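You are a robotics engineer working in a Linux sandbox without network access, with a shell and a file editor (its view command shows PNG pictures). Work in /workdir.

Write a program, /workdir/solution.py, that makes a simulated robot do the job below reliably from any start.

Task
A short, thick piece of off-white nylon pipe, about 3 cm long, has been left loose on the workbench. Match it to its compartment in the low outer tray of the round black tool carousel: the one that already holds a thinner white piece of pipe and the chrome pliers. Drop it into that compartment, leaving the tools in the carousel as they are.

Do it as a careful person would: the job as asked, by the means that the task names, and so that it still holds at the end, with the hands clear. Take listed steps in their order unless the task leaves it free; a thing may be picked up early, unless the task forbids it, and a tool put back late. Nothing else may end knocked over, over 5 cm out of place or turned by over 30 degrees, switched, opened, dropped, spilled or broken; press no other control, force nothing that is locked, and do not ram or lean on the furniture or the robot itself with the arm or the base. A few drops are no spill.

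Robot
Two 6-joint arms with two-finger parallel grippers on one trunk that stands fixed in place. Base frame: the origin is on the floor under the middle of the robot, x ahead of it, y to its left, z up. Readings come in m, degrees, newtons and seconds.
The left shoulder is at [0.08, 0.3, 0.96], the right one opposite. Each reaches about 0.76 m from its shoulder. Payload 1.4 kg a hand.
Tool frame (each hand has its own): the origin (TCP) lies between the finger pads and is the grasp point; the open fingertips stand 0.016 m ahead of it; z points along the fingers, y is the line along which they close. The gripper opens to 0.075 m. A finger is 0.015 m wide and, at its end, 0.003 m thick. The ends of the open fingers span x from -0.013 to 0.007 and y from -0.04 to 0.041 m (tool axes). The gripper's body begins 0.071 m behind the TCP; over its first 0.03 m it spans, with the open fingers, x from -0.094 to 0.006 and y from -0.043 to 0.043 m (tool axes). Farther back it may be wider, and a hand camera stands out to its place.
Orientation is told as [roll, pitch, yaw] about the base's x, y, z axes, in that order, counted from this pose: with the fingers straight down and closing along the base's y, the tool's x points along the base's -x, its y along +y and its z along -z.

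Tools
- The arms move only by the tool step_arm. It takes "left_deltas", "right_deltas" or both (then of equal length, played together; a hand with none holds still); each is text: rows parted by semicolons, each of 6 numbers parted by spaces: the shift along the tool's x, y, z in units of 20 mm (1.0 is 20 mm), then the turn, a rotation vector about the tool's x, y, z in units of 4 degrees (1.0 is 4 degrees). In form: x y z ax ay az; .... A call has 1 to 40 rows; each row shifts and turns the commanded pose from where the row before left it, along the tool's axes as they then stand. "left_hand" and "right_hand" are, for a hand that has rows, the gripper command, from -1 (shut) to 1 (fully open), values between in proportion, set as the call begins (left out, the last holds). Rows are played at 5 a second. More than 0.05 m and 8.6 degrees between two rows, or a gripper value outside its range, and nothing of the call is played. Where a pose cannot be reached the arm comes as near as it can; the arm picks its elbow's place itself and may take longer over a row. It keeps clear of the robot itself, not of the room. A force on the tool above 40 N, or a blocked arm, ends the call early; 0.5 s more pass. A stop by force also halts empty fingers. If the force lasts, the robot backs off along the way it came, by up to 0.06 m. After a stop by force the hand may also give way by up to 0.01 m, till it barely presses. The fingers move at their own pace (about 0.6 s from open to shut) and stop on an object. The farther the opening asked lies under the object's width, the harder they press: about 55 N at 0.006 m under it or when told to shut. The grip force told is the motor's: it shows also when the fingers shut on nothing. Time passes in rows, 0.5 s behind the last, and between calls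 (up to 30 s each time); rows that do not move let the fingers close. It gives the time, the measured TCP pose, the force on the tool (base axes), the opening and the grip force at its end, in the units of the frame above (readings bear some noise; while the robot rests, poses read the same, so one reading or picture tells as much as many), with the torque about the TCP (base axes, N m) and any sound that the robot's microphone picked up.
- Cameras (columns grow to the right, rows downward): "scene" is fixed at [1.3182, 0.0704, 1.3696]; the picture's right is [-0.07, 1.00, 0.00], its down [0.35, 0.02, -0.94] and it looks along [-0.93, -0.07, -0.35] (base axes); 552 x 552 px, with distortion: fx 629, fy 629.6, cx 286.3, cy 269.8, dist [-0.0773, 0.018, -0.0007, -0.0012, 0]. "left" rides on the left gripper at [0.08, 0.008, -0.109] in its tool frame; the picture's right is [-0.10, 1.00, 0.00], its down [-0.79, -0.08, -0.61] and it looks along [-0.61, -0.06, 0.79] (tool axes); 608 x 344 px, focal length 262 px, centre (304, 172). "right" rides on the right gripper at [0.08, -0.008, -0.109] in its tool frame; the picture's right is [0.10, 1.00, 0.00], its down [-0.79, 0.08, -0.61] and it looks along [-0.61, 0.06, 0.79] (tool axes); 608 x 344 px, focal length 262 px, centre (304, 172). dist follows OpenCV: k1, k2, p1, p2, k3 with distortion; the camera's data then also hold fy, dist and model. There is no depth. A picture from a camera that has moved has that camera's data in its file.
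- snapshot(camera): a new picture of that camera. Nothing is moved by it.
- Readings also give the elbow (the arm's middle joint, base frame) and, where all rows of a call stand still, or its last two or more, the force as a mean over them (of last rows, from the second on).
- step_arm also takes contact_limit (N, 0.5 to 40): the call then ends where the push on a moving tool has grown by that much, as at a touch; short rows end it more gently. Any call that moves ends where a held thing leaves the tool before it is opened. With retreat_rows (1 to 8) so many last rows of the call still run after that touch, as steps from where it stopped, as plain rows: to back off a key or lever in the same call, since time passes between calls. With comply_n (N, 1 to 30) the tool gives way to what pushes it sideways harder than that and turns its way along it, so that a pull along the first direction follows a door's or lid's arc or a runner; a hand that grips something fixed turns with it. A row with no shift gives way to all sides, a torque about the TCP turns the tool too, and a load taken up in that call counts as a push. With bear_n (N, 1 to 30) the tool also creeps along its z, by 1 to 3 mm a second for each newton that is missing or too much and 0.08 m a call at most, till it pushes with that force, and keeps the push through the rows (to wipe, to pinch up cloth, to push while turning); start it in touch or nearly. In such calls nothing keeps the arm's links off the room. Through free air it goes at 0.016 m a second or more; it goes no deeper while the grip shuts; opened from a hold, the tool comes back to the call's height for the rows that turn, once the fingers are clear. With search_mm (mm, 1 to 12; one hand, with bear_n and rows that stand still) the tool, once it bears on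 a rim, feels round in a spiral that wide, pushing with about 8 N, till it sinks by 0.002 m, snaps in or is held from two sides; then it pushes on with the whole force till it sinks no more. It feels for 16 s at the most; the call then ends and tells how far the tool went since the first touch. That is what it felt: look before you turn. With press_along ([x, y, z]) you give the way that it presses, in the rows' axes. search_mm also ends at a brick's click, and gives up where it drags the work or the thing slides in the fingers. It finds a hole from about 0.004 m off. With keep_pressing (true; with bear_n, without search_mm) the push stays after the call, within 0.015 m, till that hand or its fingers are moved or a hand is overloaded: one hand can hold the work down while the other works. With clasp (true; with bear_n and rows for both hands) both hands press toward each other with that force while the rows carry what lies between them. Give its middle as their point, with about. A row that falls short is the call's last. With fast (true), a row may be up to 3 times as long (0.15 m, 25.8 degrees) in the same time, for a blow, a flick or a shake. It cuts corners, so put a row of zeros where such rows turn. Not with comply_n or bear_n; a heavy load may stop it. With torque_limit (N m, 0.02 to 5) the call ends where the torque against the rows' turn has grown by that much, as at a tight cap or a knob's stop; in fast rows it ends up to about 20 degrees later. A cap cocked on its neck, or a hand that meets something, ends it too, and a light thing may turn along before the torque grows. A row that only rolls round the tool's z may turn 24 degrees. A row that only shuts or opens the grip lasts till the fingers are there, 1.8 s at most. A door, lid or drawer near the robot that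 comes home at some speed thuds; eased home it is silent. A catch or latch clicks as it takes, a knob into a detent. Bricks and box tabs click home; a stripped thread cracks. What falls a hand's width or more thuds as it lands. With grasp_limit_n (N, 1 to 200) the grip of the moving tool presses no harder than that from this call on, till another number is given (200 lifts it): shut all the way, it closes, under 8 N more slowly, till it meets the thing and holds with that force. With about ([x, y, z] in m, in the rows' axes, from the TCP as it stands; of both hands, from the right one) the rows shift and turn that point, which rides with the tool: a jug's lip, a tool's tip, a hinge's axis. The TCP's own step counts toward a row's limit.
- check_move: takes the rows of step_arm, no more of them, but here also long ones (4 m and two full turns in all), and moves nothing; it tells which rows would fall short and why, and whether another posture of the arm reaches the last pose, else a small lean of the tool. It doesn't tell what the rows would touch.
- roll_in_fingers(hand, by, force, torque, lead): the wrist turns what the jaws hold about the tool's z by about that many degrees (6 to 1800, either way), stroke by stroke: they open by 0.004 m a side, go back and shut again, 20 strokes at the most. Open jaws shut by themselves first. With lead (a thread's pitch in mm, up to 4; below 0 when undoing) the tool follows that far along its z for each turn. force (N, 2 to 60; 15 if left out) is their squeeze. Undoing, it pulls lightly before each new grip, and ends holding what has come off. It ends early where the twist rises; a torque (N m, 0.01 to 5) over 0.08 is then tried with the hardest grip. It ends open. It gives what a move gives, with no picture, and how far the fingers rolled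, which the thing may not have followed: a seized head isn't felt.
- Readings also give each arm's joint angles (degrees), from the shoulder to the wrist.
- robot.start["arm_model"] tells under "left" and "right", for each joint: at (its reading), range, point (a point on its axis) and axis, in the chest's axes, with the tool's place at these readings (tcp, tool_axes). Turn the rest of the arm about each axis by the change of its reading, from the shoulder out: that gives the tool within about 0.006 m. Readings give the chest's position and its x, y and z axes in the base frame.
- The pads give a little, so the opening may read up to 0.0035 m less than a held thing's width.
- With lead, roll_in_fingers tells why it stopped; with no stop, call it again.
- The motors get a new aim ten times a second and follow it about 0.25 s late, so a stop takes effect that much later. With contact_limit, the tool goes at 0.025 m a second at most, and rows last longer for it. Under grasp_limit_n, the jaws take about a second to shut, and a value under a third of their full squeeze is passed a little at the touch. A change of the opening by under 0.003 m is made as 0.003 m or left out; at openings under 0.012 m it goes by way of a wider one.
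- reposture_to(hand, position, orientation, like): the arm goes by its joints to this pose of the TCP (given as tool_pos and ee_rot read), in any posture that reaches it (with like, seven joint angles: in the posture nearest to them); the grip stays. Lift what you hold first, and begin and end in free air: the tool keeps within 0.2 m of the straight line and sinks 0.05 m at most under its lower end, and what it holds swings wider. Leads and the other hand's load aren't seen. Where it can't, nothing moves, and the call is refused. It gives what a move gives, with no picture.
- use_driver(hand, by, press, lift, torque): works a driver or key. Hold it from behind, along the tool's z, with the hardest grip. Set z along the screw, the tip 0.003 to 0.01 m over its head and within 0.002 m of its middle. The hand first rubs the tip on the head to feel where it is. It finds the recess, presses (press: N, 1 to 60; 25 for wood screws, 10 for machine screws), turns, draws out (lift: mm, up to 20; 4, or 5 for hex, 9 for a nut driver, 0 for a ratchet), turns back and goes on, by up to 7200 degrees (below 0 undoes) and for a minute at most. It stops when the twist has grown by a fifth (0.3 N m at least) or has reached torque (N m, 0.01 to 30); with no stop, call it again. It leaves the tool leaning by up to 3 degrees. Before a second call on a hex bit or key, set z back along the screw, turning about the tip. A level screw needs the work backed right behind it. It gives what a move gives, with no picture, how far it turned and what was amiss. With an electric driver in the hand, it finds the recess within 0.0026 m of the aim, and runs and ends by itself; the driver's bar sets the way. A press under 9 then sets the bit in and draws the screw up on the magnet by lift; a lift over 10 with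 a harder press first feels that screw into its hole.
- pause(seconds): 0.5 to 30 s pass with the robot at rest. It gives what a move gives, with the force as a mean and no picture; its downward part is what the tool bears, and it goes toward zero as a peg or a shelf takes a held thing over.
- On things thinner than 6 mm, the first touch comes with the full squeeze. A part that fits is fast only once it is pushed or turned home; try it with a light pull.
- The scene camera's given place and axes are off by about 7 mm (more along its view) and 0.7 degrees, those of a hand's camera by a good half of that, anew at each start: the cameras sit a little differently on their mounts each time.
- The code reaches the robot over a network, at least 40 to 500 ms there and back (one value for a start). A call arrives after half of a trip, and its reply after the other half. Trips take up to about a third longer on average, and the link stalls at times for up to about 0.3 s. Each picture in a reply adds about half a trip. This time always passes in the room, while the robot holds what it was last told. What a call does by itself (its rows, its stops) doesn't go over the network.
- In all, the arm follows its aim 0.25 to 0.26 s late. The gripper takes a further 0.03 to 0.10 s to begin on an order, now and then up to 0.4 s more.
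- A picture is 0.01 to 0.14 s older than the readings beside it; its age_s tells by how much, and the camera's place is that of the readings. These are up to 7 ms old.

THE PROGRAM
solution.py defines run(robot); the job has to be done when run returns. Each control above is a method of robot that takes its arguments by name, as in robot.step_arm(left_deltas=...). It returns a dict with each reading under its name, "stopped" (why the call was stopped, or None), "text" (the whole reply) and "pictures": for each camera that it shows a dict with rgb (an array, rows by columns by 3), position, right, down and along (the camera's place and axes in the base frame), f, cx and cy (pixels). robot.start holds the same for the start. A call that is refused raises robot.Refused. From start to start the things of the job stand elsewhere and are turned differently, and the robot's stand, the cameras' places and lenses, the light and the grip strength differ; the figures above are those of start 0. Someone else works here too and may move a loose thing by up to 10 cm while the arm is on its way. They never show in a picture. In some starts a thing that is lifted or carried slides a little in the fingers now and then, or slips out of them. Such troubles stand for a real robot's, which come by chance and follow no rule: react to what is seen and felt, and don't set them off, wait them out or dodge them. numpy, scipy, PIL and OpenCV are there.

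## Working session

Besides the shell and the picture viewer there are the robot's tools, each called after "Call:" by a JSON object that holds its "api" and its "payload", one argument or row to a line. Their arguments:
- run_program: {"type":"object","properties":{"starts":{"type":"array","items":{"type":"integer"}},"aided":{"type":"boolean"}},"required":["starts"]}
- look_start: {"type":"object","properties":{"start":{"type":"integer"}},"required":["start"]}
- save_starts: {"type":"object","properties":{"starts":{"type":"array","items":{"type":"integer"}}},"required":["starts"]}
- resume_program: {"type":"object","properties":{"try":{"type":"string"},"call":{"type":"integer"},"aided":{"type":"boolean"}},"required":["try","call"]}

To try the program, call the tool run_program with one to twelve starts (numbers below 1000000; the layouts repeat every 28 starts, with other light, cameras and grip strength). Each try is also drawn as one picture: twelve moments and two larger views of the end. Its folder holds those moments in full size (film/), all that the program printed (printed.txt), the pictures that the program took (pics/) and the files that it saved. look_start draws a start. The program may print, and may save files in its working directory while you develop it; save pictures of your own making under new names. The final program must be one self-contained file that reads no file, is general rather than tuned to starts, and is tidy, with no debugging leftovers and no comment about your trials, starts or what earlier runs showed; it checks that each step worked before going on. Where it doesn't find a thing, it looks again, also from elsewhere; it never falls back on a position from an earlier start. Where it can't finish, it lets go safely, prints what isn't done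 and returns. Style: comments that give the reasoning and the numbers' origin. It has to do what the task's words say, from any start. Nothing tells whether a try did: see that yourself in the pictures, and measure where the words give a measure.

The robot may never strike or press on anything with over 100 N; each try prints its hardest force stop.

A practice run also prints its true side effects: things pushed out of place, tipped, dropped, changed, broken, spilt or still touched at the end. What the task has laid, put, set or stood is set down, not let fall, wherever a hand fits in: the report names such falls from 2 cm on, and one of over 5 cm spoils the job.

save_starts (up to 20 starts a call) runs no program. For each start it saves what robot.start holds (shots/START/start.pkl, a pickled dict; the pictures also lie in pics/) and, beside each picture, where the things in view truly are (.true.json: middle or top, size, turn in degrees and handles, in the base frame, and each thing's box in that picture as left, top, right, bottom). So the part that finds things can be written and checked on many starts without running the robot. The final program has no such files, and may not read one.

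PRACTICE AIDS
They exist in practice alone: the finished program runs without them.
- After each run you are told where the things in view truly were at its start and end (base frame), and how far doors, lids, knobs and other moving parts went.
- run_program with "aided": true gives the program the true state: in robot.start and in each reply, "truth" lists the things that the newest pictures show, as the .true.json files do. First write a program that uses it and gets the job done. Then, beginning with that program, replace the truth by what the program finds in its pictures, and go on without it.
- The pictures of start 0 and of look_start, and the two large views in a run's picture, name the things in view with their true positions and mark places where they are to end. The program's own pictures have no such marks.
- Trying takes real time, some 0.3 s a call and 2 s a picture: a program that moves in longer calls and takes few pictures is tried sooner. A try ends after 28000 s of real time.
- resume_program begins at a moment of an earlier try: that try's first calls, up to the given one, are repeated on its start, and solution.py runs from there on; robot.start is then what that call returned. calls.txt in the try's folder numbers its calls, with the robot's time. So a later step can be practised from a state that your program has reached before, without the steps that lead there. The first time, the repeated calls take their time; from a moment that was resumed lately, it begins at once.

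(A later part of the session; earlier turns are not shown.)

Call:
{"api": "run_program", "payload": {
  "starts": [70000,70001,70002,70003,70004,70005,70006,70007,70008,70009,70010,70011]
}}

```text
start 70000: the program ran to its end; ended at 129 s after 57 calls; force stops 0; side effects: none; picture: runs/035_start70000/film.png
truly, at the start (base frame, m): thick nylon spacer middle [0.608, 0.103, 0.863], turned 41.0 degrees; deck hatch plate middle [0.75, -0.36, 0.853], turned -90.0 degrees; chrome flat-nose pliers middle [0.663, -0.056, 0.939], turned -87.0 degrees; tray power lead middle [0.762, 0.305, 0.921], turned to 0.0 degrees (shut 0.0, open -25.0); steel probe middle [0.685, -0.074, 0.947], turned 117.0 degrees; flat precision screwdriver middle [0.747, -0.126, 0.96], turned 115.0 degrees; notched glue spreader middle [0.717, 0.066, 0.899], turned -163.0 degrees; round file middle [0.702, -0.055, 0.993], turned 115.0 degrees; steel parts dish middle [0.75, -0.53, 0.871], turned -90.0 degrees; mini tube cutter middle [0.742, 0.042, 0.875], turned -65.0 degrees; tool carousel middle [0.75, -0.05, 0.894], turned to 0.0 degrees (shut 0.0, open 360.0); flux brush middle [0.728, 0.034, 0.969], turned 115.0 degrees; thin hex key middle [0.822, 0.223, 0.851], turned -90.0 degrees; wooden dowel middle [0.735, 0.025, 0.962], turned 114.0 degrees; small steel hex key middle [0.809, 0.167, 0.866], turned -54.0 degrees; medium steel hex key middle [0.813, 0.166, 0.867], turned -54.0 degrees
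truly, at the end (base frame, m): thick nylon spacer middle [0.679, -0.116, 0.876], turned 34.0 degrees; carousel front pocket top [0.668, -0.107, 0.863], turned -145.0 degrees; vice screw bar middle [0.355, -0.62, 0.896], turned to 0.0 degrees (shut 0.0, open 200.0); vice jaw middle [0.43, -0.62, 0.92], slid to 0.0 (shut 0.0, open 0.08)
truly, parts that move: tray power lead turns from 0 (shut) to -25 (open) degrees: 0 at the start, 0 to 0 on the way, 0 at the end; tool carousel turns from 0 (shut) to 360 (open) degrees: 0 at the start, 0 to 0 on the way, 0 at the end; flat-nose pliers handle turns from 0 (shut) to 28 (open) degrees: -0 at the start, -0 to -0 on the way, -0 at the end; rudder servo wheel turns from 0 (shut) to 45 (open) degrees: 0 at the start, 0 to 0 on the way, 0 at the end; vice jaw slides from 0 (shut) to 80 (open) mm: 0 at the start, 0 to 0 on the way, 0 at the end; vice screw bar turns from 0 (shut) to 200 (open) degrees: 0 at the start, 0 to 0 on the way, 0 at the end
Trying again: the pipe is no longer under the hand.
Done: the thick pipe is in the compartment with the thin pipe and the pliers.

start 70001: the program ran to its end; ended at 72 s after 33 calls; force stops 0; side effects: none; picture: runs/035_start70001/film.png
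truly, at the start (base frame, m): thick nylon spacer middle [0.422, 0.197, 0.863], turned 178.0 degrees; carousel front pocket top [0.568, -0.107, 0.863], turned -145.0 degrees; deck hatch plate middle [0.65, -0.36, 0.853], turned -90.0 degrees; tray power lead middle [0.662, 0.305, 0.921], turned to 0.0 degrees (shut 0.0, open -25.0); steel probe middle [0.585, -0.074, 0.947], turned 117.0 degrees; chrome flat-nose pliers middle [0.563, -0.056, 0.939], turned -87.0 degrees; flat-nose pliers handle middle [0.571, -0.056, 0.937], turned to -0.0 degrees (shut 0.0, open 28.0); flat precision screwdriver middle [0.647, -0.126, 0.96], turned 115.0 degrees; notched glue spreader middle [0.617, 0.066, 0.899], turned -163.0 degrees; round file middle [0.602, -0.055, 0.993], turned 115.0 degrees; thin hex key middle [0.722, 0.223, 0.851], turned -90.0 degrees; steel parts dish middle [0.65, -0.53, 0.871], turned -90.0 degrees; wedge gauge middle [0.569, -0.003, 0.882], turned -65.0 degrees; small steel hex key middle [0.709, 0.167, 0.866], turned -54.0 degrees; mini tube cutter middle [0.642, 0.042, 0.875], turned -65.0 degrees; medium steel hex key middle [0.713, 0.166, 0.867], turned -54.0 degrees
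truly, at the end (base frame, m): thick nylon spacer middle [0.577, -0.117, 0.876], turned 166.0 degrees; carousel front pocket top [0.568, -0.107, 0.863], turned -145.0 degrees; vice jaw middle [0.33, -0.62, 0.92], slid to 0.0 (shut 0.0, open 0.08); tray power lead middle [0.662, 0.305, 0.921], turned to 0.0 degrees (shut 0.0, open -25.0); deck hatch plate middle [0.65, -0.36, 0.853], turned -90.0 degrees; rudder servo wheel middle [0.708, 0.343, 0.954], turned to 0.0 degrees (shut 0.0, open 45.0); steel parts dish middle [0.65, -0.53, 0.871], turned -90.0 degrees; thin nylon spacer middle [0.543, -0.084, 0.875], turned -90.0 degrees; steel probe middle [0.585, -0.074, 0.947], turned 117.0 degrees; plane servo wheel middle [0.732, 0.357, 0.953], turned to -0.0 degrees (shut 0.0, open 45.0); chrome flat-nose pliers middle [0.563, -0.056, 0.939], turned -87.0 degrees; flat-nose pliers handle middle [0.571, -0.056, 0.937], turned to -0.0 degrees (shut 0.0, open 28.0); flat precision screwdriver middle [0.647, -0.126, 0.96], turned 115.0 degrees; round file middle [0.602, -0.055, 0.993], turned 115.0 degrees; rudder push rod middle [0.746, 0.484, 0.959], slid to -0.0 (shut 0.0, open 0.007); submarine drive tray middle [0.743, 0.412, 0.912], turned -90.0 degrees
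truly, parts that move: tray power lead turns from 0 (shut) to -25 (open) degrees: 0 at the start, 0 to 0 on the way, 0 at the end; flat-nose pliers handle turns from 0 (shut) to 28 (open) degrees: -0 at the start, -0 to -0 on the way, -0 at the end; tool carousel turns from 0 (shut) to 360 (open) degrees: 0 at the start, 0 to 0 on the way, 0 at the end; rudder servo wheel turns from 0 (shut) to 45 (open) degrees: 0 at the start, 0 to 0 on the way, 0 at the end; plane servo wheel turns from 0 (shut) to 45 (open) degrees: -0 at the start, -0 to -0 on the way, -0 at the end; rudder push rod slides from 0 (shut) to 7 (open) mm: -0 at the start, -0 to -0 on the way, -0 at the end; vice jaw slides from 0 (shut) to 80 (open) mm: 0 at the start, 0 to 0 on the way, 0 at the end
Done: the thick pipe is in the compartment with the thin pipe and the pliers.

start 70002: the program ran to its end; ended at 79 s after 32 calls; force stops 0; side effects: none; picture: runs/035_start70002/film.png
truly, at the start (base frame, m): thick nylon spacer middle [0.45, 0.076, 0.863], turned -32.0 degrees; carousel front pocket top [0.618, -0.157, 0.863], turned -145.0 degrees; thin nylon spacer middle [0.593, -0.134, 0.875], turned -90.0 degrees; chrome flat-nose pliers middle [0.613, -0.106, 0.939], turned -87.0 degrees; flat-nose pliers handle middle [0.621, -0.106, 0.937], turned to -0.0 degrees (shut 0.0, open 28.0); steel probe middle [0.635, -0.124, 0.947], turned 117.0 degrees; tray power lead middle [0.712, 0.255, 0.921], turned to 0.0 degrees (shut 0.0, open -25.0); flat precision screwdriver middle [0.697, -0.176, 0.96], turned 115.0 degrees; round file middle [0.652, -0.105, 0.993], turned 115.0 degrees; wedge gauge middle [0.619, -0.053, 0.882], turned -65.0 degrees; tool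 carousel middle [0.7, -0.1, 0.894], turned to 0.0 degrees (shut 0.0, open 360.0); rudder servo wheel middle [0.758, 0.293, 0.954], turned to 0.0 degrees (shut 0.0, open 45.0); hull end cap middle [0.685, 0.55, 0.858], turned -90.0 degrees; cross precision screwdriver middle [0.755, -0.153, 0.96], turned 116.0 degrees; plane servo wheel middle [0.782, 0.307, 0.953], turned to -0.0 degrees (shut 0.0, open 45.0); detail brush middle [0.682, -0.054, 0.997], turned 115.0 degrees
truly, at the end (base frame, m): thick nylon spacer middle [0.628, -0.165, 0.876], turned -33.0 degrees; carousel front pocket top [0.618, -0.157, 0.863], turned -145.0 degrees; vice jaw middle [0.38, -0.67, 0.92], slid to 0.0 (shut 0.0, open 0.08); thin nylon spacer middle [0.593, -0.134, 0.875], turned -90.0 degrees; chrome flat-nose pliers middle [0.613, -0.106, 0.939], turned -87.0 degrees; steel probe middle [0.635, -0.124, 0.947], turned 117.0 degrees; flat-nose pliers handle middle [0.621, -0.106, 0.937], turned to -0.0 degrees (shut 0.0, open 28.0); deck hatch plate middle [0.7, -0.41, 0.853], turned -90.0 degrees; tray power lead middle [0.712, 0.255, 0.921], turned to 0.0 degrees (shut 0.0, open -25.0); round file middle [0.652, -0.105, 0.993], turned 115.0 degrees; flat precision screwdriver middle [0.697, -0.176, 0.96], turned 115.0 degrees; hull end cap middle [0.685, 0.55, 0.858], turned -90.0 degrees; rudder servo wheel middle [0.758, 0.293, 0.954], turned to 0.0 degrees (shut 0.0, open 45.0)
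truly, parts that move: flat-nose pliers handle turns from 0 (shut) to 28 (open) degrees: -0 at the start, -0 to -0 on the way, -0 at the end; tray power lead turns from 0 (shut) to -25 (open) degrees: 0 at the start, 0 to 0 on the way, 0 at the end; tool carousel turns from 0 (shut) to 360 (open) degrees: 0 at the start, 0 to 0 on the way, 0 at the end; rudder servo wheel turns from 0 (shut) to 45 (open) degrees: 0 at the start, 0 to 0 on the way, 0 at the end; plane servo wheel turns from 0 (shut) to 45 (open) degrees: -0 at the start, -0 to -0 on the way, -0 at the end; vice jaw slides from 0 (shut) to 80 (open) mm: 0 at the start, 0 to 0 on the way, 0 at the end
Done: the thick pipe is in the compartment with the thin pipe and the pliers.

start 70003: the program ran to its end; ended at 81 s after 38 calls; force stops 0; side effects: none; picture: runs/035_start70003/film.png
truly, at the start (base frame, m): thick nylon spacer middle [0.377, 0.126, 0.863], turned -29.0 degrees; carousel front pocket top [0.568, -0.107, 0.863], turned -145.0 degrees; thin nylon spacer middle [0.543, -0.084, 0.875], turned -90.0 degrees; tray power lead middle [0.662, 0.305, 0.921], turned to 0.0 degrees (shut 0.0, open -25.0); steel probe middle [0.585, -0.074, 0.947], turned 117.0 degrees; chrome flat-nose pliers middle [0.563, -0.056, 0.939], turned -87.0 degrees; flat-nose pliers handle middle [0.571, -0.056, 0.937], turned to -0.0 degrees (shut 0.0, open 28.0); flat precision screwdriver middle [0.647, -0.126, 0.96], turned 115.0 degrees; rudder servo wheel middle [0.708, 0.343, 0.954], turned to 0.0 degrees (shut 0.0, open 45.0); notched glue spreader middle [0.617, 0.066, 0.899], turned -163.0 degrees; round file middle [0.602, -0.055, 0.993], turned 115.0 degrees; steel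 parts dish middle [0.65, -0.53, 0.871], turned -90.0 degrees; thin hex key middle [0.722, 0.223, 0.851], turned -90.0 degrees; plane servo wheel middle [0.732, 0.357, 0.953], turned to -0.0 degrees (shut 0.0, open 45.0); wedge gauge middle [0.569, -0.003, 0.882], turned -65.0 degrees; small steel hex key middle [0.709, 0.167, 0.866], turned -54.0 degrees
truly, at the end (base frame, m): thick nylon spacer middle [0.574, -0.117, 0.876], turned -39.0 degrees; carousel front pocket top [0.568, -0.107, 0.863], turned -145.0 degrees; vice jaw middle [0.33, -0.62, 0.92], slid to 0.0 (shut 0.0, open 0.08); tray power lead middle [0.662, 0.305, 0.921], turned to 0.0 degrees (shut 0.0, open -25.0); deck hatch plate middle [0.65, -0.36, 0.853], turned -90.0 degrees; rudder servo wheel middle [0.708, 0.343, 0.954], turned to 0.0 degrees (shut 0.0, open 45.0); steel parts dish middle [0.65, -0.53, 0.871], turned -90.0 degrees; thin nylon spacer middle [0.543, -0.084, 0.875], turned -90.0 degrees; steel probe middle [0.586, -0.074, 0.947], turned 117.0 degrees; chrome flat-nose pliers middle [0.563, -0.056, 0.939], turned -87.0 degrees; plane servo wheel middle [0.732, 0.357, 0.953], turned to -0.0 degrees (shut 0.0, open 45.0); hull end cap middle [0.635, 0.6, 0.858], turned -90.0 degrees; flat-nose pliers handle middle [0.571, -0.056, 0.937], turned to -0.0 degrees (shut 0.0, open 28.0); flat precision screwdriver middle [0.647, -0.126, 0.96], turned 115.0 degrees; round file middle [0.602, -0.055, 0.993], turned 115.0 degrees; submarine drive tray middle [0.743, 0.412, 0.912], turned -90.0 degrees
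truly, parts that move: tray power lead turns from 0 (shut) to -25 (open) degrees: 0 at the start, 0 to 0 on the way, 0 at the end; flat-nose pliers handle turns from 0 (shut) to 28 (open) degrees: -0 at the start, -0 to -0 on the way, -0 at the end; rudder servo wheel turns from 0 (shut) to 45 (open) degrees: 0 at the start, 0 to 0 on the way, 0 at the end; plane servo wheel turns from 0 (shut) to 45 (open) degrees: -0 at the start, -0 to -0 on the way, -0 at the end; tool carousel turns from 0 (shut) to 360 (open) degrees: 0 at the start, 0 to 0 on the way, -0 at the end; rudder push rod slides from 0 (shut) to 7 (open) mm: -0 at the start, -0 to -0 on the way, -0 at the end; vice jaw slides from 0 (shut) to 80 (open) mm: 0 at the start, 0 to 0 on the way, 0 at the end
Done: the thick pipe is in the compartment with the thin pipe and the pliers.

start 70004: the program ran to its end; ended at 71 s after 33 calls; force stops 0; side effects: none; picture: runs/035_start70004/film.png
truly, at the start (base frame, m): thick nylon spacer middle [0.506, 0.059, 0.863], turned 65.0 degrees; carousel front pocket top [0.668, -0.057, 0.863], turned -145.0 degrees; vice screw bar middle [0.355, -0.57, 0.896], turned to 0.0 degrees (shut 0.0, open 200.0); vice jaw middle [0.43, -0.57, 0.92], slid to 0.0 (shut 0.0, open 0.08); deck hatch plate middle [0.75, -0.31, 0.853], turned -90.0 degrees; thin nylon spacer middle [0.643, -0.034, 0.875], turned -90.0 degrees; wedge gauge middle [0.669, 0.047, 0.882], turned -65.0 degrees; tray power lead middle [0.762, 0.355, 0.921], turned to 0.0 degrees (shut 0.0, open -25.0); brass nut middle [0.752, -0.446, 0.866], turned 2.0 degrees; steel parts dish middle [0.75, -0.48, 0.871], turned -90.0 degrees; chrome flat-nose pliers middle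 [0.663, -0.006, 0.939], turned -87.0 degrees; steel probe middle [0.685, -0.024, 0.947], turned 117.0 degrees; flux brush middle [0.728, 0.084, 0.969], turned 115.0 degrees; flat-nose pliers handle middle [0.671, -0.006, 0.937], turned to -0.0 degrees (shut 0.0, open 28.0); wooden dowel middle [0.735, 0.075, 0.962], turned 114.0 degrees; flat precision screwdriver middle [0.747, -0.076, 0.96], turned 115.0 degrees
truly, at the end (base frame, m): thick nylon spacer middle [0.677, -0.066, 0.876], turned 67.0 degrees; carousel front pocket top [0.668, -0.057, 0.863], turned -145.0 degrees; vice screw bar middle [0.355, -0.57, 0.896], turned to 0.0 degrees (shut 0.0, open 200.0); vice jaw middle [0.43, -0.57, 0.92], slid to 0.0 (shut 0.0, open 0.08); tray power lead middle [0.762, 0.355, 0.921], turned to 0.0 degrees (shut 0.0, open -25.0)
truly, parts that move: vice screw bar turns from 0 (shut) to 200 (open) degrees: 0 at the start, 0 to 0 on the way, 0 at the end; vice jaw slides from 0 (shut) to 80 (open) mm: 0 at the start, 0 to 0 on the way, 0 at the end; tray power lead turns from 0 (shut) to -25 (open) degrees: 0 at the start, 0 to 0 on the way, 0 at the end; flat-nose pliers handle turns from 0 (shut) to 28 (open) degrees: -0 at the start, -0 to -0 on the way, -0 at the end; rudder servo wheel turns from 0 (shut) to 45 (open) degrees: 0 at the start, 0 to 0 on the way, 0 at the end; tool carousel turns from 0 (shut) to 360 (open) degrees: 0 at the start, 0 to 0 on the way, 0 at the end
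Done: the thick pipe is in the compartment with the thin pipe and the pliers.

start 70005: the program ran to its end; ended at 75 s after 34 calls; force stops 0; side effects: none; picture: runs/035_start70005/film.png
truly, at the start (base frame, m): thick nylon spacer middle [0.496, 0.047, 0.863], turned 136.0 degrees; carousel front pocket top [0.668, -0.107, 0.863], turned -145.0 degrees; thin nylon spacer middle [0.643, -0.084, 0.875], turned -90.0 degrees; tray power lead middle [0.762, 0.305, 0.921], turned to 0.0 degrees (shut 0.0, open -25.0); chrome flat-nose pliers middle [0.663, -0.056, 0.939], turned -87.0 degrees; steel probe middle [0.685, -0.074, 0.947], turned 117.0 degrees; flat-nose pliers handle middle [0.671, -0.056, 0.937], turned to -0.0 degrees (shut 0.0, open 28.0); notched glue spreader middle [0.717, 0.066, 0.899], turned -163.0 degrees; flat precision screwdriver middle [0.747, -0.126, 0.96], turned 115.0 degrees; wedge gauge middle [0.669, -0.003, 0.882], turned -65.0 degrees; round file middle [0.702, -0.055, 0.993], turned 115.0 degrees; rudder servo wheel middle [0.808, 0.343, 0.954], turned to 0.0 degrees (shut 0.0, open 45.0); steel parts dish middle [0.75, -0.53, 0.871], turned -90.0 degrees; flux brush middle [0.728, 0.034, 0.969], turned 115.0 degrees; tool carousel middle [0.75, -0.05, 0.894], turned to 0.0 degrees (shut 0.0, open 360.0); thin hex key middle [0.822, 0.223, 0.851], turned -90.0 degrees
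truly, at the end (base frame, m): thick nylon spacer middle [0.677, -0.116, 0.876], turned 140.0 degrees; carousel front pocket top [0.668, -0.107, 0.863], turned -145.0 degrees; vice screw bar middle [0.355, -0.62, 0.896], turned to 0.0 degrees (shut 0.0, open 200.0); vice jaw middle [0.43, -0.62, 0.92], slid to 0.0 (shut 0.0, open 0.08)
truly, parts that move: tray power lead turns from 0 (shut) to -25 (open) degrees: 0 at the start, 0 to 0 on the way, 0 at the end; flat-nose pliers handle turns from 0 (shut) to 28 (open) degrees: -0 at the start, -0 to -0 on the way, -0 at the end; rudder servo wheel turns from 0 (shut) to 45 (open) degrees: 0 at the start, 0 to 0 on the way, 0 at the end; tool carousel turns from 0 (shut) to 360 (open) degrees: 0 at the start, 0 to 0 on the way, 0 at the end; plane servo wheel turns from 0 (shut) to 45 (open) degrees: -0 at the start, -0 to -0 on the way, -0 at the end; vice screw bar turns from 0 (shut) to 200 (open) degrees: 0 at the start, 0 to 0 on the way, 0 at the end; vice jaw slides from 0 (shut) to 80 (open) mm: 0 at the start, 0 to 0 on the way, 0 at the end
Done: the thick pipe is in the compartment with the thin pipe and the pliers.

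start 70006: the program ran to its end; ended at 69 s after 32 calls; force stops 0; side effects: none; picture: runs/035_start70006/film.png
truly, at the start (base frame, m): thick nylon spacer middle [0.508, 0.028, 0.863], turned 14.0 degrees; carousel front pocket top [0.618, -0.157, 0.863], turned -145.0 degrees; thin nylon spacer middle [0.593, -0.134, 0.875], turned -90.0 degrees; chrome flat-nose pliers middle [0.613, -0.106, 0.939], turned -87.0 degrees; flat-nose pliers handle middle [0.621, -0.106, 0.937], turned to -0.0 degrees (shut 0.0, open 28.0); steel probe middle [0.635, -0.124, 0.947], turned 117.0 degrees; tray power lead middle [0.712, 0.255, 0.921], turned to 0.0 degrees (shut 0.0, open -25.0); deck hatch plate middle [0.7, -0.41, 0.853], turned -90.0 degrees; flat precision screwdriver middle [0.697, -0.176, 0.96], turned 115.0 degrees; round file middle [0.652, -0.105, 0.993], turned 115.0 degrees; wedge gauge middle [0.619, -0.053, 0.882], turned -65.0 degrees; tool carousel middle [0.7, -0.1, 0.894], turned to 0.0 degrees (shut 0.0, open 360.0); rudder servo wheel middle [0.758, 0.293, 0.954], turned to 0.0 degrees (shut 0.0, open 45.0); hull end cap middle [0.685, 0.55, 0.858], turned -90.0 degrees; plane servo wheel middle [0.782, 0.307, 0.953], turned to -0.0 degrees (shut 0.0, open 45.0); cross precision screwdriver middle [0.755, -0.153, 0.96], turned 116.0 degrees
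truly, at the end (base frame, m): thick nylon spacer middle [0.626, -0.169, 0.876], turned 21.0 degrees; carousel front pocket top [0.618, -0.157, 0.863], turned -145.0 degrees; vice jaw middle [0.38, -0.67, 0.92], slid to 0.0 (shut 0.0, open 0.08); thin nylon spacer middle [0.593, -0.134, 0.875], turned -90.0 degrees; chrome flat-nose pliers middle [0.613, -0.106, 0.939], turned -87.0 degrees; steel probe middle [0.635, -0.124, 0.947], turned 117.0 degrees; flat-nose pliers handle middle [0.621, -0.106, 0.937], turned to -0.0 degrees (shut 0.0, open 28.0); deck hatch plate middle [0.7, -0.41, 0.853], turned -90.0 degrees; tray power lead middle [0.712, 0.255, 0.921], turned to 0.0 degrees (shut 0.0, open -25.0); round file middle [0.652, -0.105, 0.993], turned 115.0 degrees; flat precision screwdriver middle [0.697, -0.176, 0.96], turned 115.0 degrees; hull end cap middle [0.685, 0.55, 0.858], turned -90.0 degrees; rudder servo wheel middle [0.758, 0.293, 0.954], turned to 0.0 degrees (shut 0.0, open 45.0)
truly, parts that move: flat-nose pliers handle turns from 0 (shut) to 28 (open) degrees: -0 at the start, -0 to -0 on the way, -0 at the end; tray power lead turns from 0 (shut) to -25 (open) degrees: 0 at the start, 0 to 0 on the way, 0 at the end; tool carousel turns from 0 (shut) to 360 (open) degrees: 0 at the start, 0 to 0 on the way, 0 at the end; rudder servo wheel turns from 0 (shut) to 45 (open) degrees: 0 at the start, 0 to 0 on the way, 0 at the end; plane servo wheel turns from 0 (shut) to 45 (open) degrees: -0 at the start, -0 to -0 on the way, -0 at the end; vice jaw slides from 0 (shut) to 80 (open) mm: 0 at the start, 0 to 0 on the way, 0 at the end
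Done: the thick pipe is in the compartment with the thin pipe and the pliers.

start 70007: the program ran to its end; ended at 77 s after 33 calls; force stops 0; side effects: none; picture: runs/035_start70007/film.png
truly, at the start (base frame, m): thick nylon spacer middle [0.514, 0.04, 0.863], turned 32.0 degrees; carousel front pocket top [0.668, -0.107, 0.863], turned -145.0 degrees; vice jaw middle [0.43, -0.62, 0.92], slid to 0.0 (shut 0.0, open 0.08); thin nylon spacer middle [0.643, -0.084, 0.875], turned -90.0 degrees; deck hatch plate middle [0.75, -0.36, 0.853], turned -90.0 degrees; tray power lead middle [0.762, 0.305, 0.921], turned to 0.0 degrees (shut 0.0, open -25.0); chrome flat-nose pliers middle [0.663, -0.056, 0.939], turned -87.0 degrees; steel probe middle [0.685, -0.074, 0.947], turned 117.0 degrees; flat-nose pliers handle middle [0.671, -0.056, 0.937], turned to -0.0 degrees (shut 0.0, open 28.0); flat precision screwdriver middle [0.747, -0.126, 0.96], turned 115.0 degrees; round file middle [0.702, -0.055, 0.993], turned 115.0 degrees; steel parts dish middle [0.75, -0.53, 0.871], turned -90.0 degrees; flux brush middle [0.728, 0.034, 0.969], turned 115.0 degrees; tool carousel middle [0.75, -0.05, 0.894], turned to 0.0 degrees (shut 0.0, open 360.0); small steel hex key middle [0.809, 0.167, 0.866], turned -54.0 degrees; wooden dowel middle [0.735, 0.025, 0.962], turned 114.0 degrees
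truly, at the end (base frame, m): thick nylon spacer middle [0.679, -0.118, 0.876], turned 37.0 degrees; carousel front pocket top [0.668, -0.107, 0.863], turned -145.0 degrees; vice screw bar middle [0.355, -0.62, 0.896], turned to 0.0 degrees (shut 0.0, open 200.0); vice jaw middle [0.43, -0.62, 0.92], slid to 0.0 (shut 0.0, open 0.08)
truly, parts that move: vice jaw slides from 0 (shut) to 80 (open) mm: 0 at the start, 0 to 0 on the way, 0 at the end; tray power lead turns from 0 (shut) to -25 (open) degrees: 0 at the start, 0 to 0 on the way, 0 at the end; flat-nose pliers handle turns from 0 (shut) to 28 (open) degrees: -0 at the start, -0 to -0 on the way, -0 at the end; tool carousel turns from 0 (shut) to 360 (open) degrees: 0 at the start, 0 to 0 on the way, -0 at the end; vice screw bar turns from 0 (shut) to 200 (open) degrees: 0 at the start, 0 to 0 on the way, 0 at the end
Done: the thick pipe is in the compartment with the thin pipe and the pliers.

start 70008: the program ran to its end; ended at 77 s after 33 calls; force stops 0; side effects: none; picture: runs/035_start70008/film.png
truly, at the start (base frame, m): thick nylon spacer middle [0.589, -0.055, 0.863], turned -87.0 degrees; carousel front pocket top [0.668, -0.157, 0.863], turned -145.0 degrees; thin nylon spacer middle [0.643, -0.134, 0.875], turned -90.0 degrees; chrome flat-nose pliers middle [0.663, -0.106, 0.939], turned -87.0 degrees; flat-nose pliers handle middle [0.671, -0.106, 0.937], turned to -0.0 degrees (shut 0.0, open 28.0); steel probe middle [0.685, -0.124, 0.947], turned 117.0 degrees; tray power lead middle [0.762, 0.255, 0.921], turned to 0.0 degrees (shut 0.0, open -25.0); deck hatch plate middle [0.75, -0.41, 0.853], turned -90.0 degrees; round file middle [0.702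, -0.105, 0.993], turned 115.0 degrees; flat precision screwdriver middle [0.747, -0.176, 0.96], turned 115.0 degrees; tool carousel middle [0.75, -0.1, 0.894], turned to 0.0 degrees (shut 0.0, open 360.0); rudder servo wheel middle [0.808, 0.293, 0.954], turned to 0.0 degrees (shut 0.0, open 45.0); hull end cap middle [0.735, 0.55, 0.858], turned -90.0 degrees; detail brush middle [0.732, -0.054, 0.997], turned 115.0 degrees; cross precision screwdriver middle [0.805, -0.153, 0.96], turned 116.0 degrees; plane servo wheel middle [0.832, 0.307, 0.953], turned to -0.0 degrees (shut 0.0, open 45.0)
truly, at the end (base frame, m): thick nylon spacer middle [0.676, -0.17, 0.876], turned -60.0 degrees; carousel front pocket top [0.668, -0.157, 0.863], turned -145.0 degrees; vice screw bar middle [0.355, -0.67, 0.896], turned to 0.0 degrees (shut 0.0, open 200.0); vice jaw middle [0.43, -0.67, 0.92], slid to 0.0 (shut 0.0, open 0.08); thin nylon spacer middle [0.643, -0.134, 0.875], turned -90.0 degrees; chrome flat-nose pliers middle [0.663, -0.106, 0.939], turned -87.0 degrees; steel probe middle [0.686, -0.124, 0.947], turned 117.0 degrees; flat-nose pliers handle middle [0.671, -0.106, 0.937], turned to -0.0 degrees (shut 0.0, open 28.0)
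truly, parts that move: flat-nose pliers handle turns from 0 (shut) to 28 (open) degrees: -0 at the start, -0 to -0 on the way, -0 at the end; tray power lead turns from 0 (shut) to -25 (open) degrees: 0 at the start, 0 to 0 on the way, 0 at the end; tool carousel turns from 0 (shut) to 360 (open) degrees: 0 at the start, 0 to 0 on the way, 0 at the end; rudder servo wheel turns from 0 (shut) to 45 (open) degrees: 0 at the start, 0 to 0 on the way, 0 at the end; plane servo wheel turns from 0 (shut) to 45 (open) degrees: -0 at the start, -0 to -0 on the way, -0 at the end; vice screw bar turns from 0 (shut) to 200 (open) degrees: 0 at the start, 0 to 0 on the way, 0 at the end; vice jaw slides from 0 (shut) to 80 (open) mm: 0 at the start, 0 to 0 on the way, 0 at the end
Done: the thick pipe is in the compartment with the thin pipe and the pliers.

start 70009: the program ran to its end; ended at 87 s after 40 calls; force stops 0; side effects: none; picture: runs/035_start70009/film.png
truly, at the start (base frame, m): thick nylon spacer middle [0.54, 0.108, 0.863], turned 41.0 degrees; carousel front pocket top [0.618, -0.107, 0.863], turned -145.0 degrees; thin nylon spacer middle [0.593, -0.084, 0.875], turned -90.0 degrees; tray power lead middle [0.712, 0.305, 0.921], turned to 0.0 degrees (shut 0.0, open -25.0); chrome flat-nose pliers middle [0.613, -0.056, 0.939], turned -87.0 degrees; steel probe middle [0.635, -0.074, 0.947], turned 117.0 degrees; flat-nose pliers handle middle [0.621, -0.056, 0.937], turned to -0.0 degrees (shut 0.0, open 28.0); flat precision screwdriver middle [0.697, -0.126, 0.96], turned 115.0 degrees; round file middle [0.652, -0.055, 0.993], turned 115.0 degrees; wedge gauge middle [0.619, -0.003, 0.882], turned -65.0 degrees; rudder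 servo wheel middle [0.758, 0.343, 0.954], turned to 0.0 degrees (shut 0.0, open 45.0); steel parts dish middle [0.7, -0.53, 0.871], turned -90.0 degrees; tool carousel middle [0.7, -0.05, 0.894], turned to 0.0 degrees (shut 0.0, open 360.0); flux brush middle [0.678, 0.034, 0.969], turned 115.0 degrees; small steel hex key middle [0.759, 0.167, 0.866], turned -54.0 degrees; plane servo wheel middle [0.782, 0.357, 0.953], turned to -0.0 degrees (shut 0.0, open 45.0)
truly, at the end (base frame, m): thick nylon spacer middle [0.628, -0.115, 0.876], turned 32.0 degrees; carousel front pocket top [0.618, -0.107, 0.863], turned -145.0 degrees; vice jaw middle [0.38, -0.62, 0.92], slid to 0.0 (shut 0.0, open 0.08); tray power lead middle [0.712, 0.305, 0.921], turned to 0.0 degrees (shut 0.0, open -25.0); deck hatch plate middle [0.7, -0.36, 0.853], turned -90.0 degrees; thin nylon spacer middle [0.593, -0.084, 0.875], turned -90.0 degrees; steel parts dish middle [0.7, -0.53, 0.871], turned -90.0 degrees; rudder servo wheel middle [0.758, 0.343, 0.954], turned to 0.0 degrees (shut 0.0, open 45.0); steel probe middle [0.635, -0.074, 0.947], turned 117.0 degrees; chrome flat-nose pliers middle [0.613, -0.056, 0.939], turned -87.0 degrees; flat-nose pliers handle middle [0.621, -0.056, 0.937], turned to -0.0 degrees (shut 0.0, open 28.0); hull end cap middle [0.685, 0.6, 0.858], turned -90.0 degrees
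truly, parts that move: tray power lead turns from 0 (shut) to -25 (open) degrees: 0 at the start, 0 to 0 on the way, 0 at the end; flat-nose pliers handle turns from 0 (shut) to 28 (open) degrees: -0 at the start, -0 to -0 on the way, -0 at the end; rudder servo wheel turns from 0 (shut) to 45 (open) degrees: 0 at the start, 0 to 0 on the way, 0 at the end; tool carousel turns from 0 (shut) to 360 (open) degrees: 0 at the start, 0 to 0 on the way, 0 at the end; plane servo wheel turns from 0 (shut) to 45 (open) degrees: -0 at the start, -0 to -0 on the way, -0 at the end; vice jaw slides from 0 (shut) to 80 (open) mm: 0 at the start, 0 to 0 on the way, 0 at the end
Trying again: the pipe is no longer under the hand.
Done: the thick pipe is in the compartment with the thin pipe and the pliers.

start 70010: the program ran to its end; ended at 96 s after 41 calls; force stops 0; side effects: none; picture: runs/035_start70010/film.png
truly, at the start (base frame, m): thick nylon spacer middle [0.418, -0.02, 0.863], turned -39.0 degrees; carousel front pocket top [0.568, -0.157, 0.863], turned -145.0 degrees; thin nylon spacer middle [0.543, -0.134, 0.875], turned -90.0 degrees; chrome flat-nose pliers middle [0.563, -0.106, 0.939], turned -87.0 degrees; steel probe middle [0.585, -0.124, 0.947], turned 117.0 degrees; flat-nose pliers handle middle [0.571, -0.106, 0.937], turned to -0.0 degrees (shut 0.0, open 28.0); tray power lead middle [0.662, 0.255, 0.921], turned to 0.0 degrees (shut 0.0, open -25.0); deck hatch plate middle [0.65, -0.41, 0.853], turned -90.0 degrees; flat precision screwdriver middle [0.647, -0.176, 0.96], turned 115.0 degrees; round file middle [0.602, -0.105, 0.993], turned 115.0 degrees; wedge gauge middle [0.569, -0.053, 0.882], turned -65.0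 degrees; rudder servo wheel middle [0.708, 0.293, 0.954], turned to 0.0 degrees (shut 0.0, open 45.0); tool carousel middle [0.65, -0.1, 0.894], turned to 0.0 degrees (shut 0.0, open 360.0); cross precision screwdriver middle [0.705, -0.153, 0.96], turned 116.0 degrees; hull end cap middle [0.635, 0.55, 0.858], turned -90.0 degrees; submarine drive tray middle [0.743, 0.362, 0.912], turned -90.0 degrees
truly, at the end (base frame, m): thick nylon spacer middle [0.575, -0.164, 0.876], turned -42.0 degrees; carousel front pocket top [0.568, -0.157, 0.863], turned -145.0 degrees; thin nylon spacer middle [0.543, -0.134, 0.875], turned -90.0 degrees; steel probe middle [0.585, -0.124, 0.947], turned 117.0 degrees; deck hatch plate middle [0.65, -0.41, 0.853], turned -90.0 degrees; chrome flat-nose pliers middle [0.563, -0.106, 0.939], turned -87.0 degrees; tray power lead middle [0.662, 0.255, 0.921], turned to 0.0 degrees (shut 0.0, open -25.0); flat-nose pliers handle middle [0.571, -0.106, 0.937], turned to -0.0 degrees (shut 0.0, open 28.0); hull end cap middle [0.635, 0.55, 0.858], turned -90.0 degrees; round file middle [0.602, -0.105, 0.993], turned 115.0 degrees; flat precision screwdriver middle [0.647, -0.176, 0.96], turned 115.0 degrees; rudder servo wheel middle [0.708, 0.293, 0.954], turned to 0.0 degrees (shut 0.0, open 45.0); steel parts dish middle [0.65, -0.58, 0.871], turned -90.0 degrees; plane servo wheel middle [0.732, 0.307, 0.953], turned to -0.0 degrees (shut 0.0, open 45.0); rudder push rod middle [0.746, 0.434, 0.959], slid to -0.0 (shut 0.0, open 0.007); submarine drive tray middle [0.743, 0.362, 0.912], turned -90.0 degrees
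truly, parts that move: flat-nose pliers handle turns from 0 (shut) to 28 (open) degrees: -0 at the start, -0 to -0 on the way, -0 at the end; tray power lead turns from 0 (shut) to -25 (open) degrees: 0 at the start, 0 to 0 on the way, 0 at the end; rudder servo wheel turns from 0 (shut) to 45 (open) degrees: 0 at the start, 0 to 0 on the way, 0 at the end; tool carousel turns from 0 (shut) to 360 (open) degrees: 0 at the start, 0 to 0 on the way, 0 at the end; plane servo wheel turns from 0 (shut) to 45 (open) degrees: -0 at the start, -0 to -0 on the way, -0 at the end; rudder push rod slides from 0 (shut) to 7 (open) mm: -0 at the start, -0 to -0 on the way, -0 at the end
Trying again: the pipe is no longer under the hand.
Done: the thick pipe is in the compartment with the thin pipe and the pliers.

start 70011: the program ran to its end; ended at 70 s after 33 calls; force stops 0; side effects: none; picture: runs/035_start70011/film.png
truly, at the start (base frame, m): thick nylon spacer middle [0.461, -0.022, 0.863], turned -130.0 degrees; carousel front pocket top [0.568, -0.157, 0.863], turned -145.0 degrees; thin nylon spacer middle [0.543, -0.134, 0.875], turned -90.0 degrees; chrome flat-nose pliers middle [0.563, -0.106, 0.939], turned -87.0 degrees; steel probe middle [0.585, -0.124, 0.947], turned 117.0 degrees; flat-nose pliers handle middle [0.571, -0.106, 0.937], turned to -0.0 degrees (shut 0.0, open 28.0); tray power lead middle [0.662, 0.255, 0.921], turned to 0.0 degrees (shut 0.0, open -25.0); deck hatch plate middle [0.65, -0.41, 0.853], turned -90.0 degrees; flat precision screwdriver middle [0.647, -0.176, 0.96], turned 115.0 degrees; round file middle [0.602, -0.105, 0.993], turned 115.0 degrees; wedge gauge middle [0.569, -0.053, 0.882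], turned -65.0 degrees; tool carousel middle [0.65, -0.1, 0.894], turned to 0.0 degrees (shut 0.0, open 360.0); cross precision screwdriver middle [0.705, -0.153, 0.96], turned 116.0 degrees; hull end cap middle [0.635, 0.55, 0.858], turned -90.0 degrees; submarine drive tray middle [0.743, 0.362, 0.912], turned -90.0 degrees; detail brush middle [0.632, -0.054, 0.997], turned 115.0 degrees
truly, at the end (base frame, m): thick nylon spacer middle [0.579, -0.167, 0.876], turned -123.0 degrees; carousel front pocket top [0.568, -0.157, 0.863], turned -145.0 degrees; thin nylon spacer middle [0.543, -0.134, 0.875], turned -90.0 degrees; deck hatch plate middle [0.65, -0.41, 0.853], turned -90.0 degrees; steel probe middle [0.585, -0.124, 0.947], turned 117.0 degrees; chrome flat-nose pliers middle [0.563, -0.106, 0.939], turned -87.0 degrees; tray power lead middle [0.662, 0.255, 0.921], turned to 0.0 degrees (shut 0.0, open -25.0); flat-nose pliers handle middle [0.571, -0.106, 0.937], turned to -0.0 degrees (shut 0.0, open 28.0); flat precision screwdriver middle [0.647, -0.176, 0.96], turned 115.0 degrees; hull end cap middle [0.635, 0.55, 0.858], turned -90.0 degrees; round file middle [0.602, -0.105, 0.993], turned 115.0 degrees; rudder servo wheel middle [0.708, 0.293, 0.954], turned to 0.0 degrees (shut 0.0, open 45.0); steel parts dish middle [0.65, -0.58, 0.871], turned -90.0 degrees; plane servo wheel middle [0.732, 0.307, 0.953], turned to -0.0 degrees (shut 0.0, open 45.0); rudder push rod middle [0.746, 0.434, 0.959], slid to -0.0 (shut 0.0, open 0.007); submarine drive tray middle [0.743, 0.362, 0.912], turned -90.0 degrees
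truly, parts that move: flat-nose pliers handle turns from 0 (shut) to 28 (open) degrees: -0 at the start, -0 to -0 on the way, -0 at the end; tray power lead turns from 0 (shut) to -25 (open) degrees: 0 at the start, 0 to 0 on the way, 0 at the end; tool carousel turns from 0 (shut) to 360 (open) degrees: 0 at the start, 0 to 0 on the way, 0 at the end; rudder servo wheel turns from 0 (shut) to 45 (open) degrees: 0 at the start, 0 to 0 on the way, 0 at the end; plane servo wheel turns from 0 (shut) to 45 (open) degrees: -0 at the start, -0 to -0 on the way, -0 at the end; rudder push rod slides from 0 (shut) to 7 (open) mm: -0 at the start, -0 to -0 on the way, -0 at the end
Done: the thick pipe is in the compartment with the thin pipe and the pliers.
```

```bash
cd /workdir && cp solution.py w/clean_v3.py; for s in 70000 70009 70010; do ls runs/035_start$s/pics/*.png | xargs -n1 basename | tr '\n' ' '; echo; done; cat w/sheet.py
```

```text
000_left.png 000_right.png 000_scene.png 002_left.png 004_right.png 008_left.png 009_right.png 010_scene.png 014_right.png 016_right.png 020_left.png 023_left.png 028_left.png 030_left.png 033_left.png 046_left.png 050_right.png 053_right.png 061_right.png 071_right.png 
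000_left.png 000_right.png 000_scene.png 002_left.png 004_right.png 008_left.png 010_right.png 011_scene.png 015_right.png 017_right.png 020_right.png 022_right.png 027_right.png 030_right.png 032_right.png 040_right.png 049_right.png 
000_left.png 000_right.png 000_scene.png 002_left.png 005_right.png 009_left.png 010_right.png 011_scene.png 015_right.png 017_right.png 020_right.png 022_right.png 027_right.png 030_right.png 033_right.png 041_right.png 052_right.png 
import sys,cv2,numpy as np
fs=sys.argv[2:];n=int(sys.argv[1])
ims=[]
for f in fs:
    im=cv2.imread(f)
    if im.shape[0]!=344: im=cv2.resize(im,(344,344)); im=np.pad(im,((0,0),(0,264),(0,0)))
    cv2.putText(im,f.replace('runs/','').replace('pics/',''),(2,338),0,.45,(255,255,0));ims.append(im)
ims+=[ims[0]*0]*(-len(ims)%n)
cv2.imwrite('/workdir/w/z.png',np.vstack([np.hstack(ims[i:i+n]) for i in range(0,len(ims),n)]))
```

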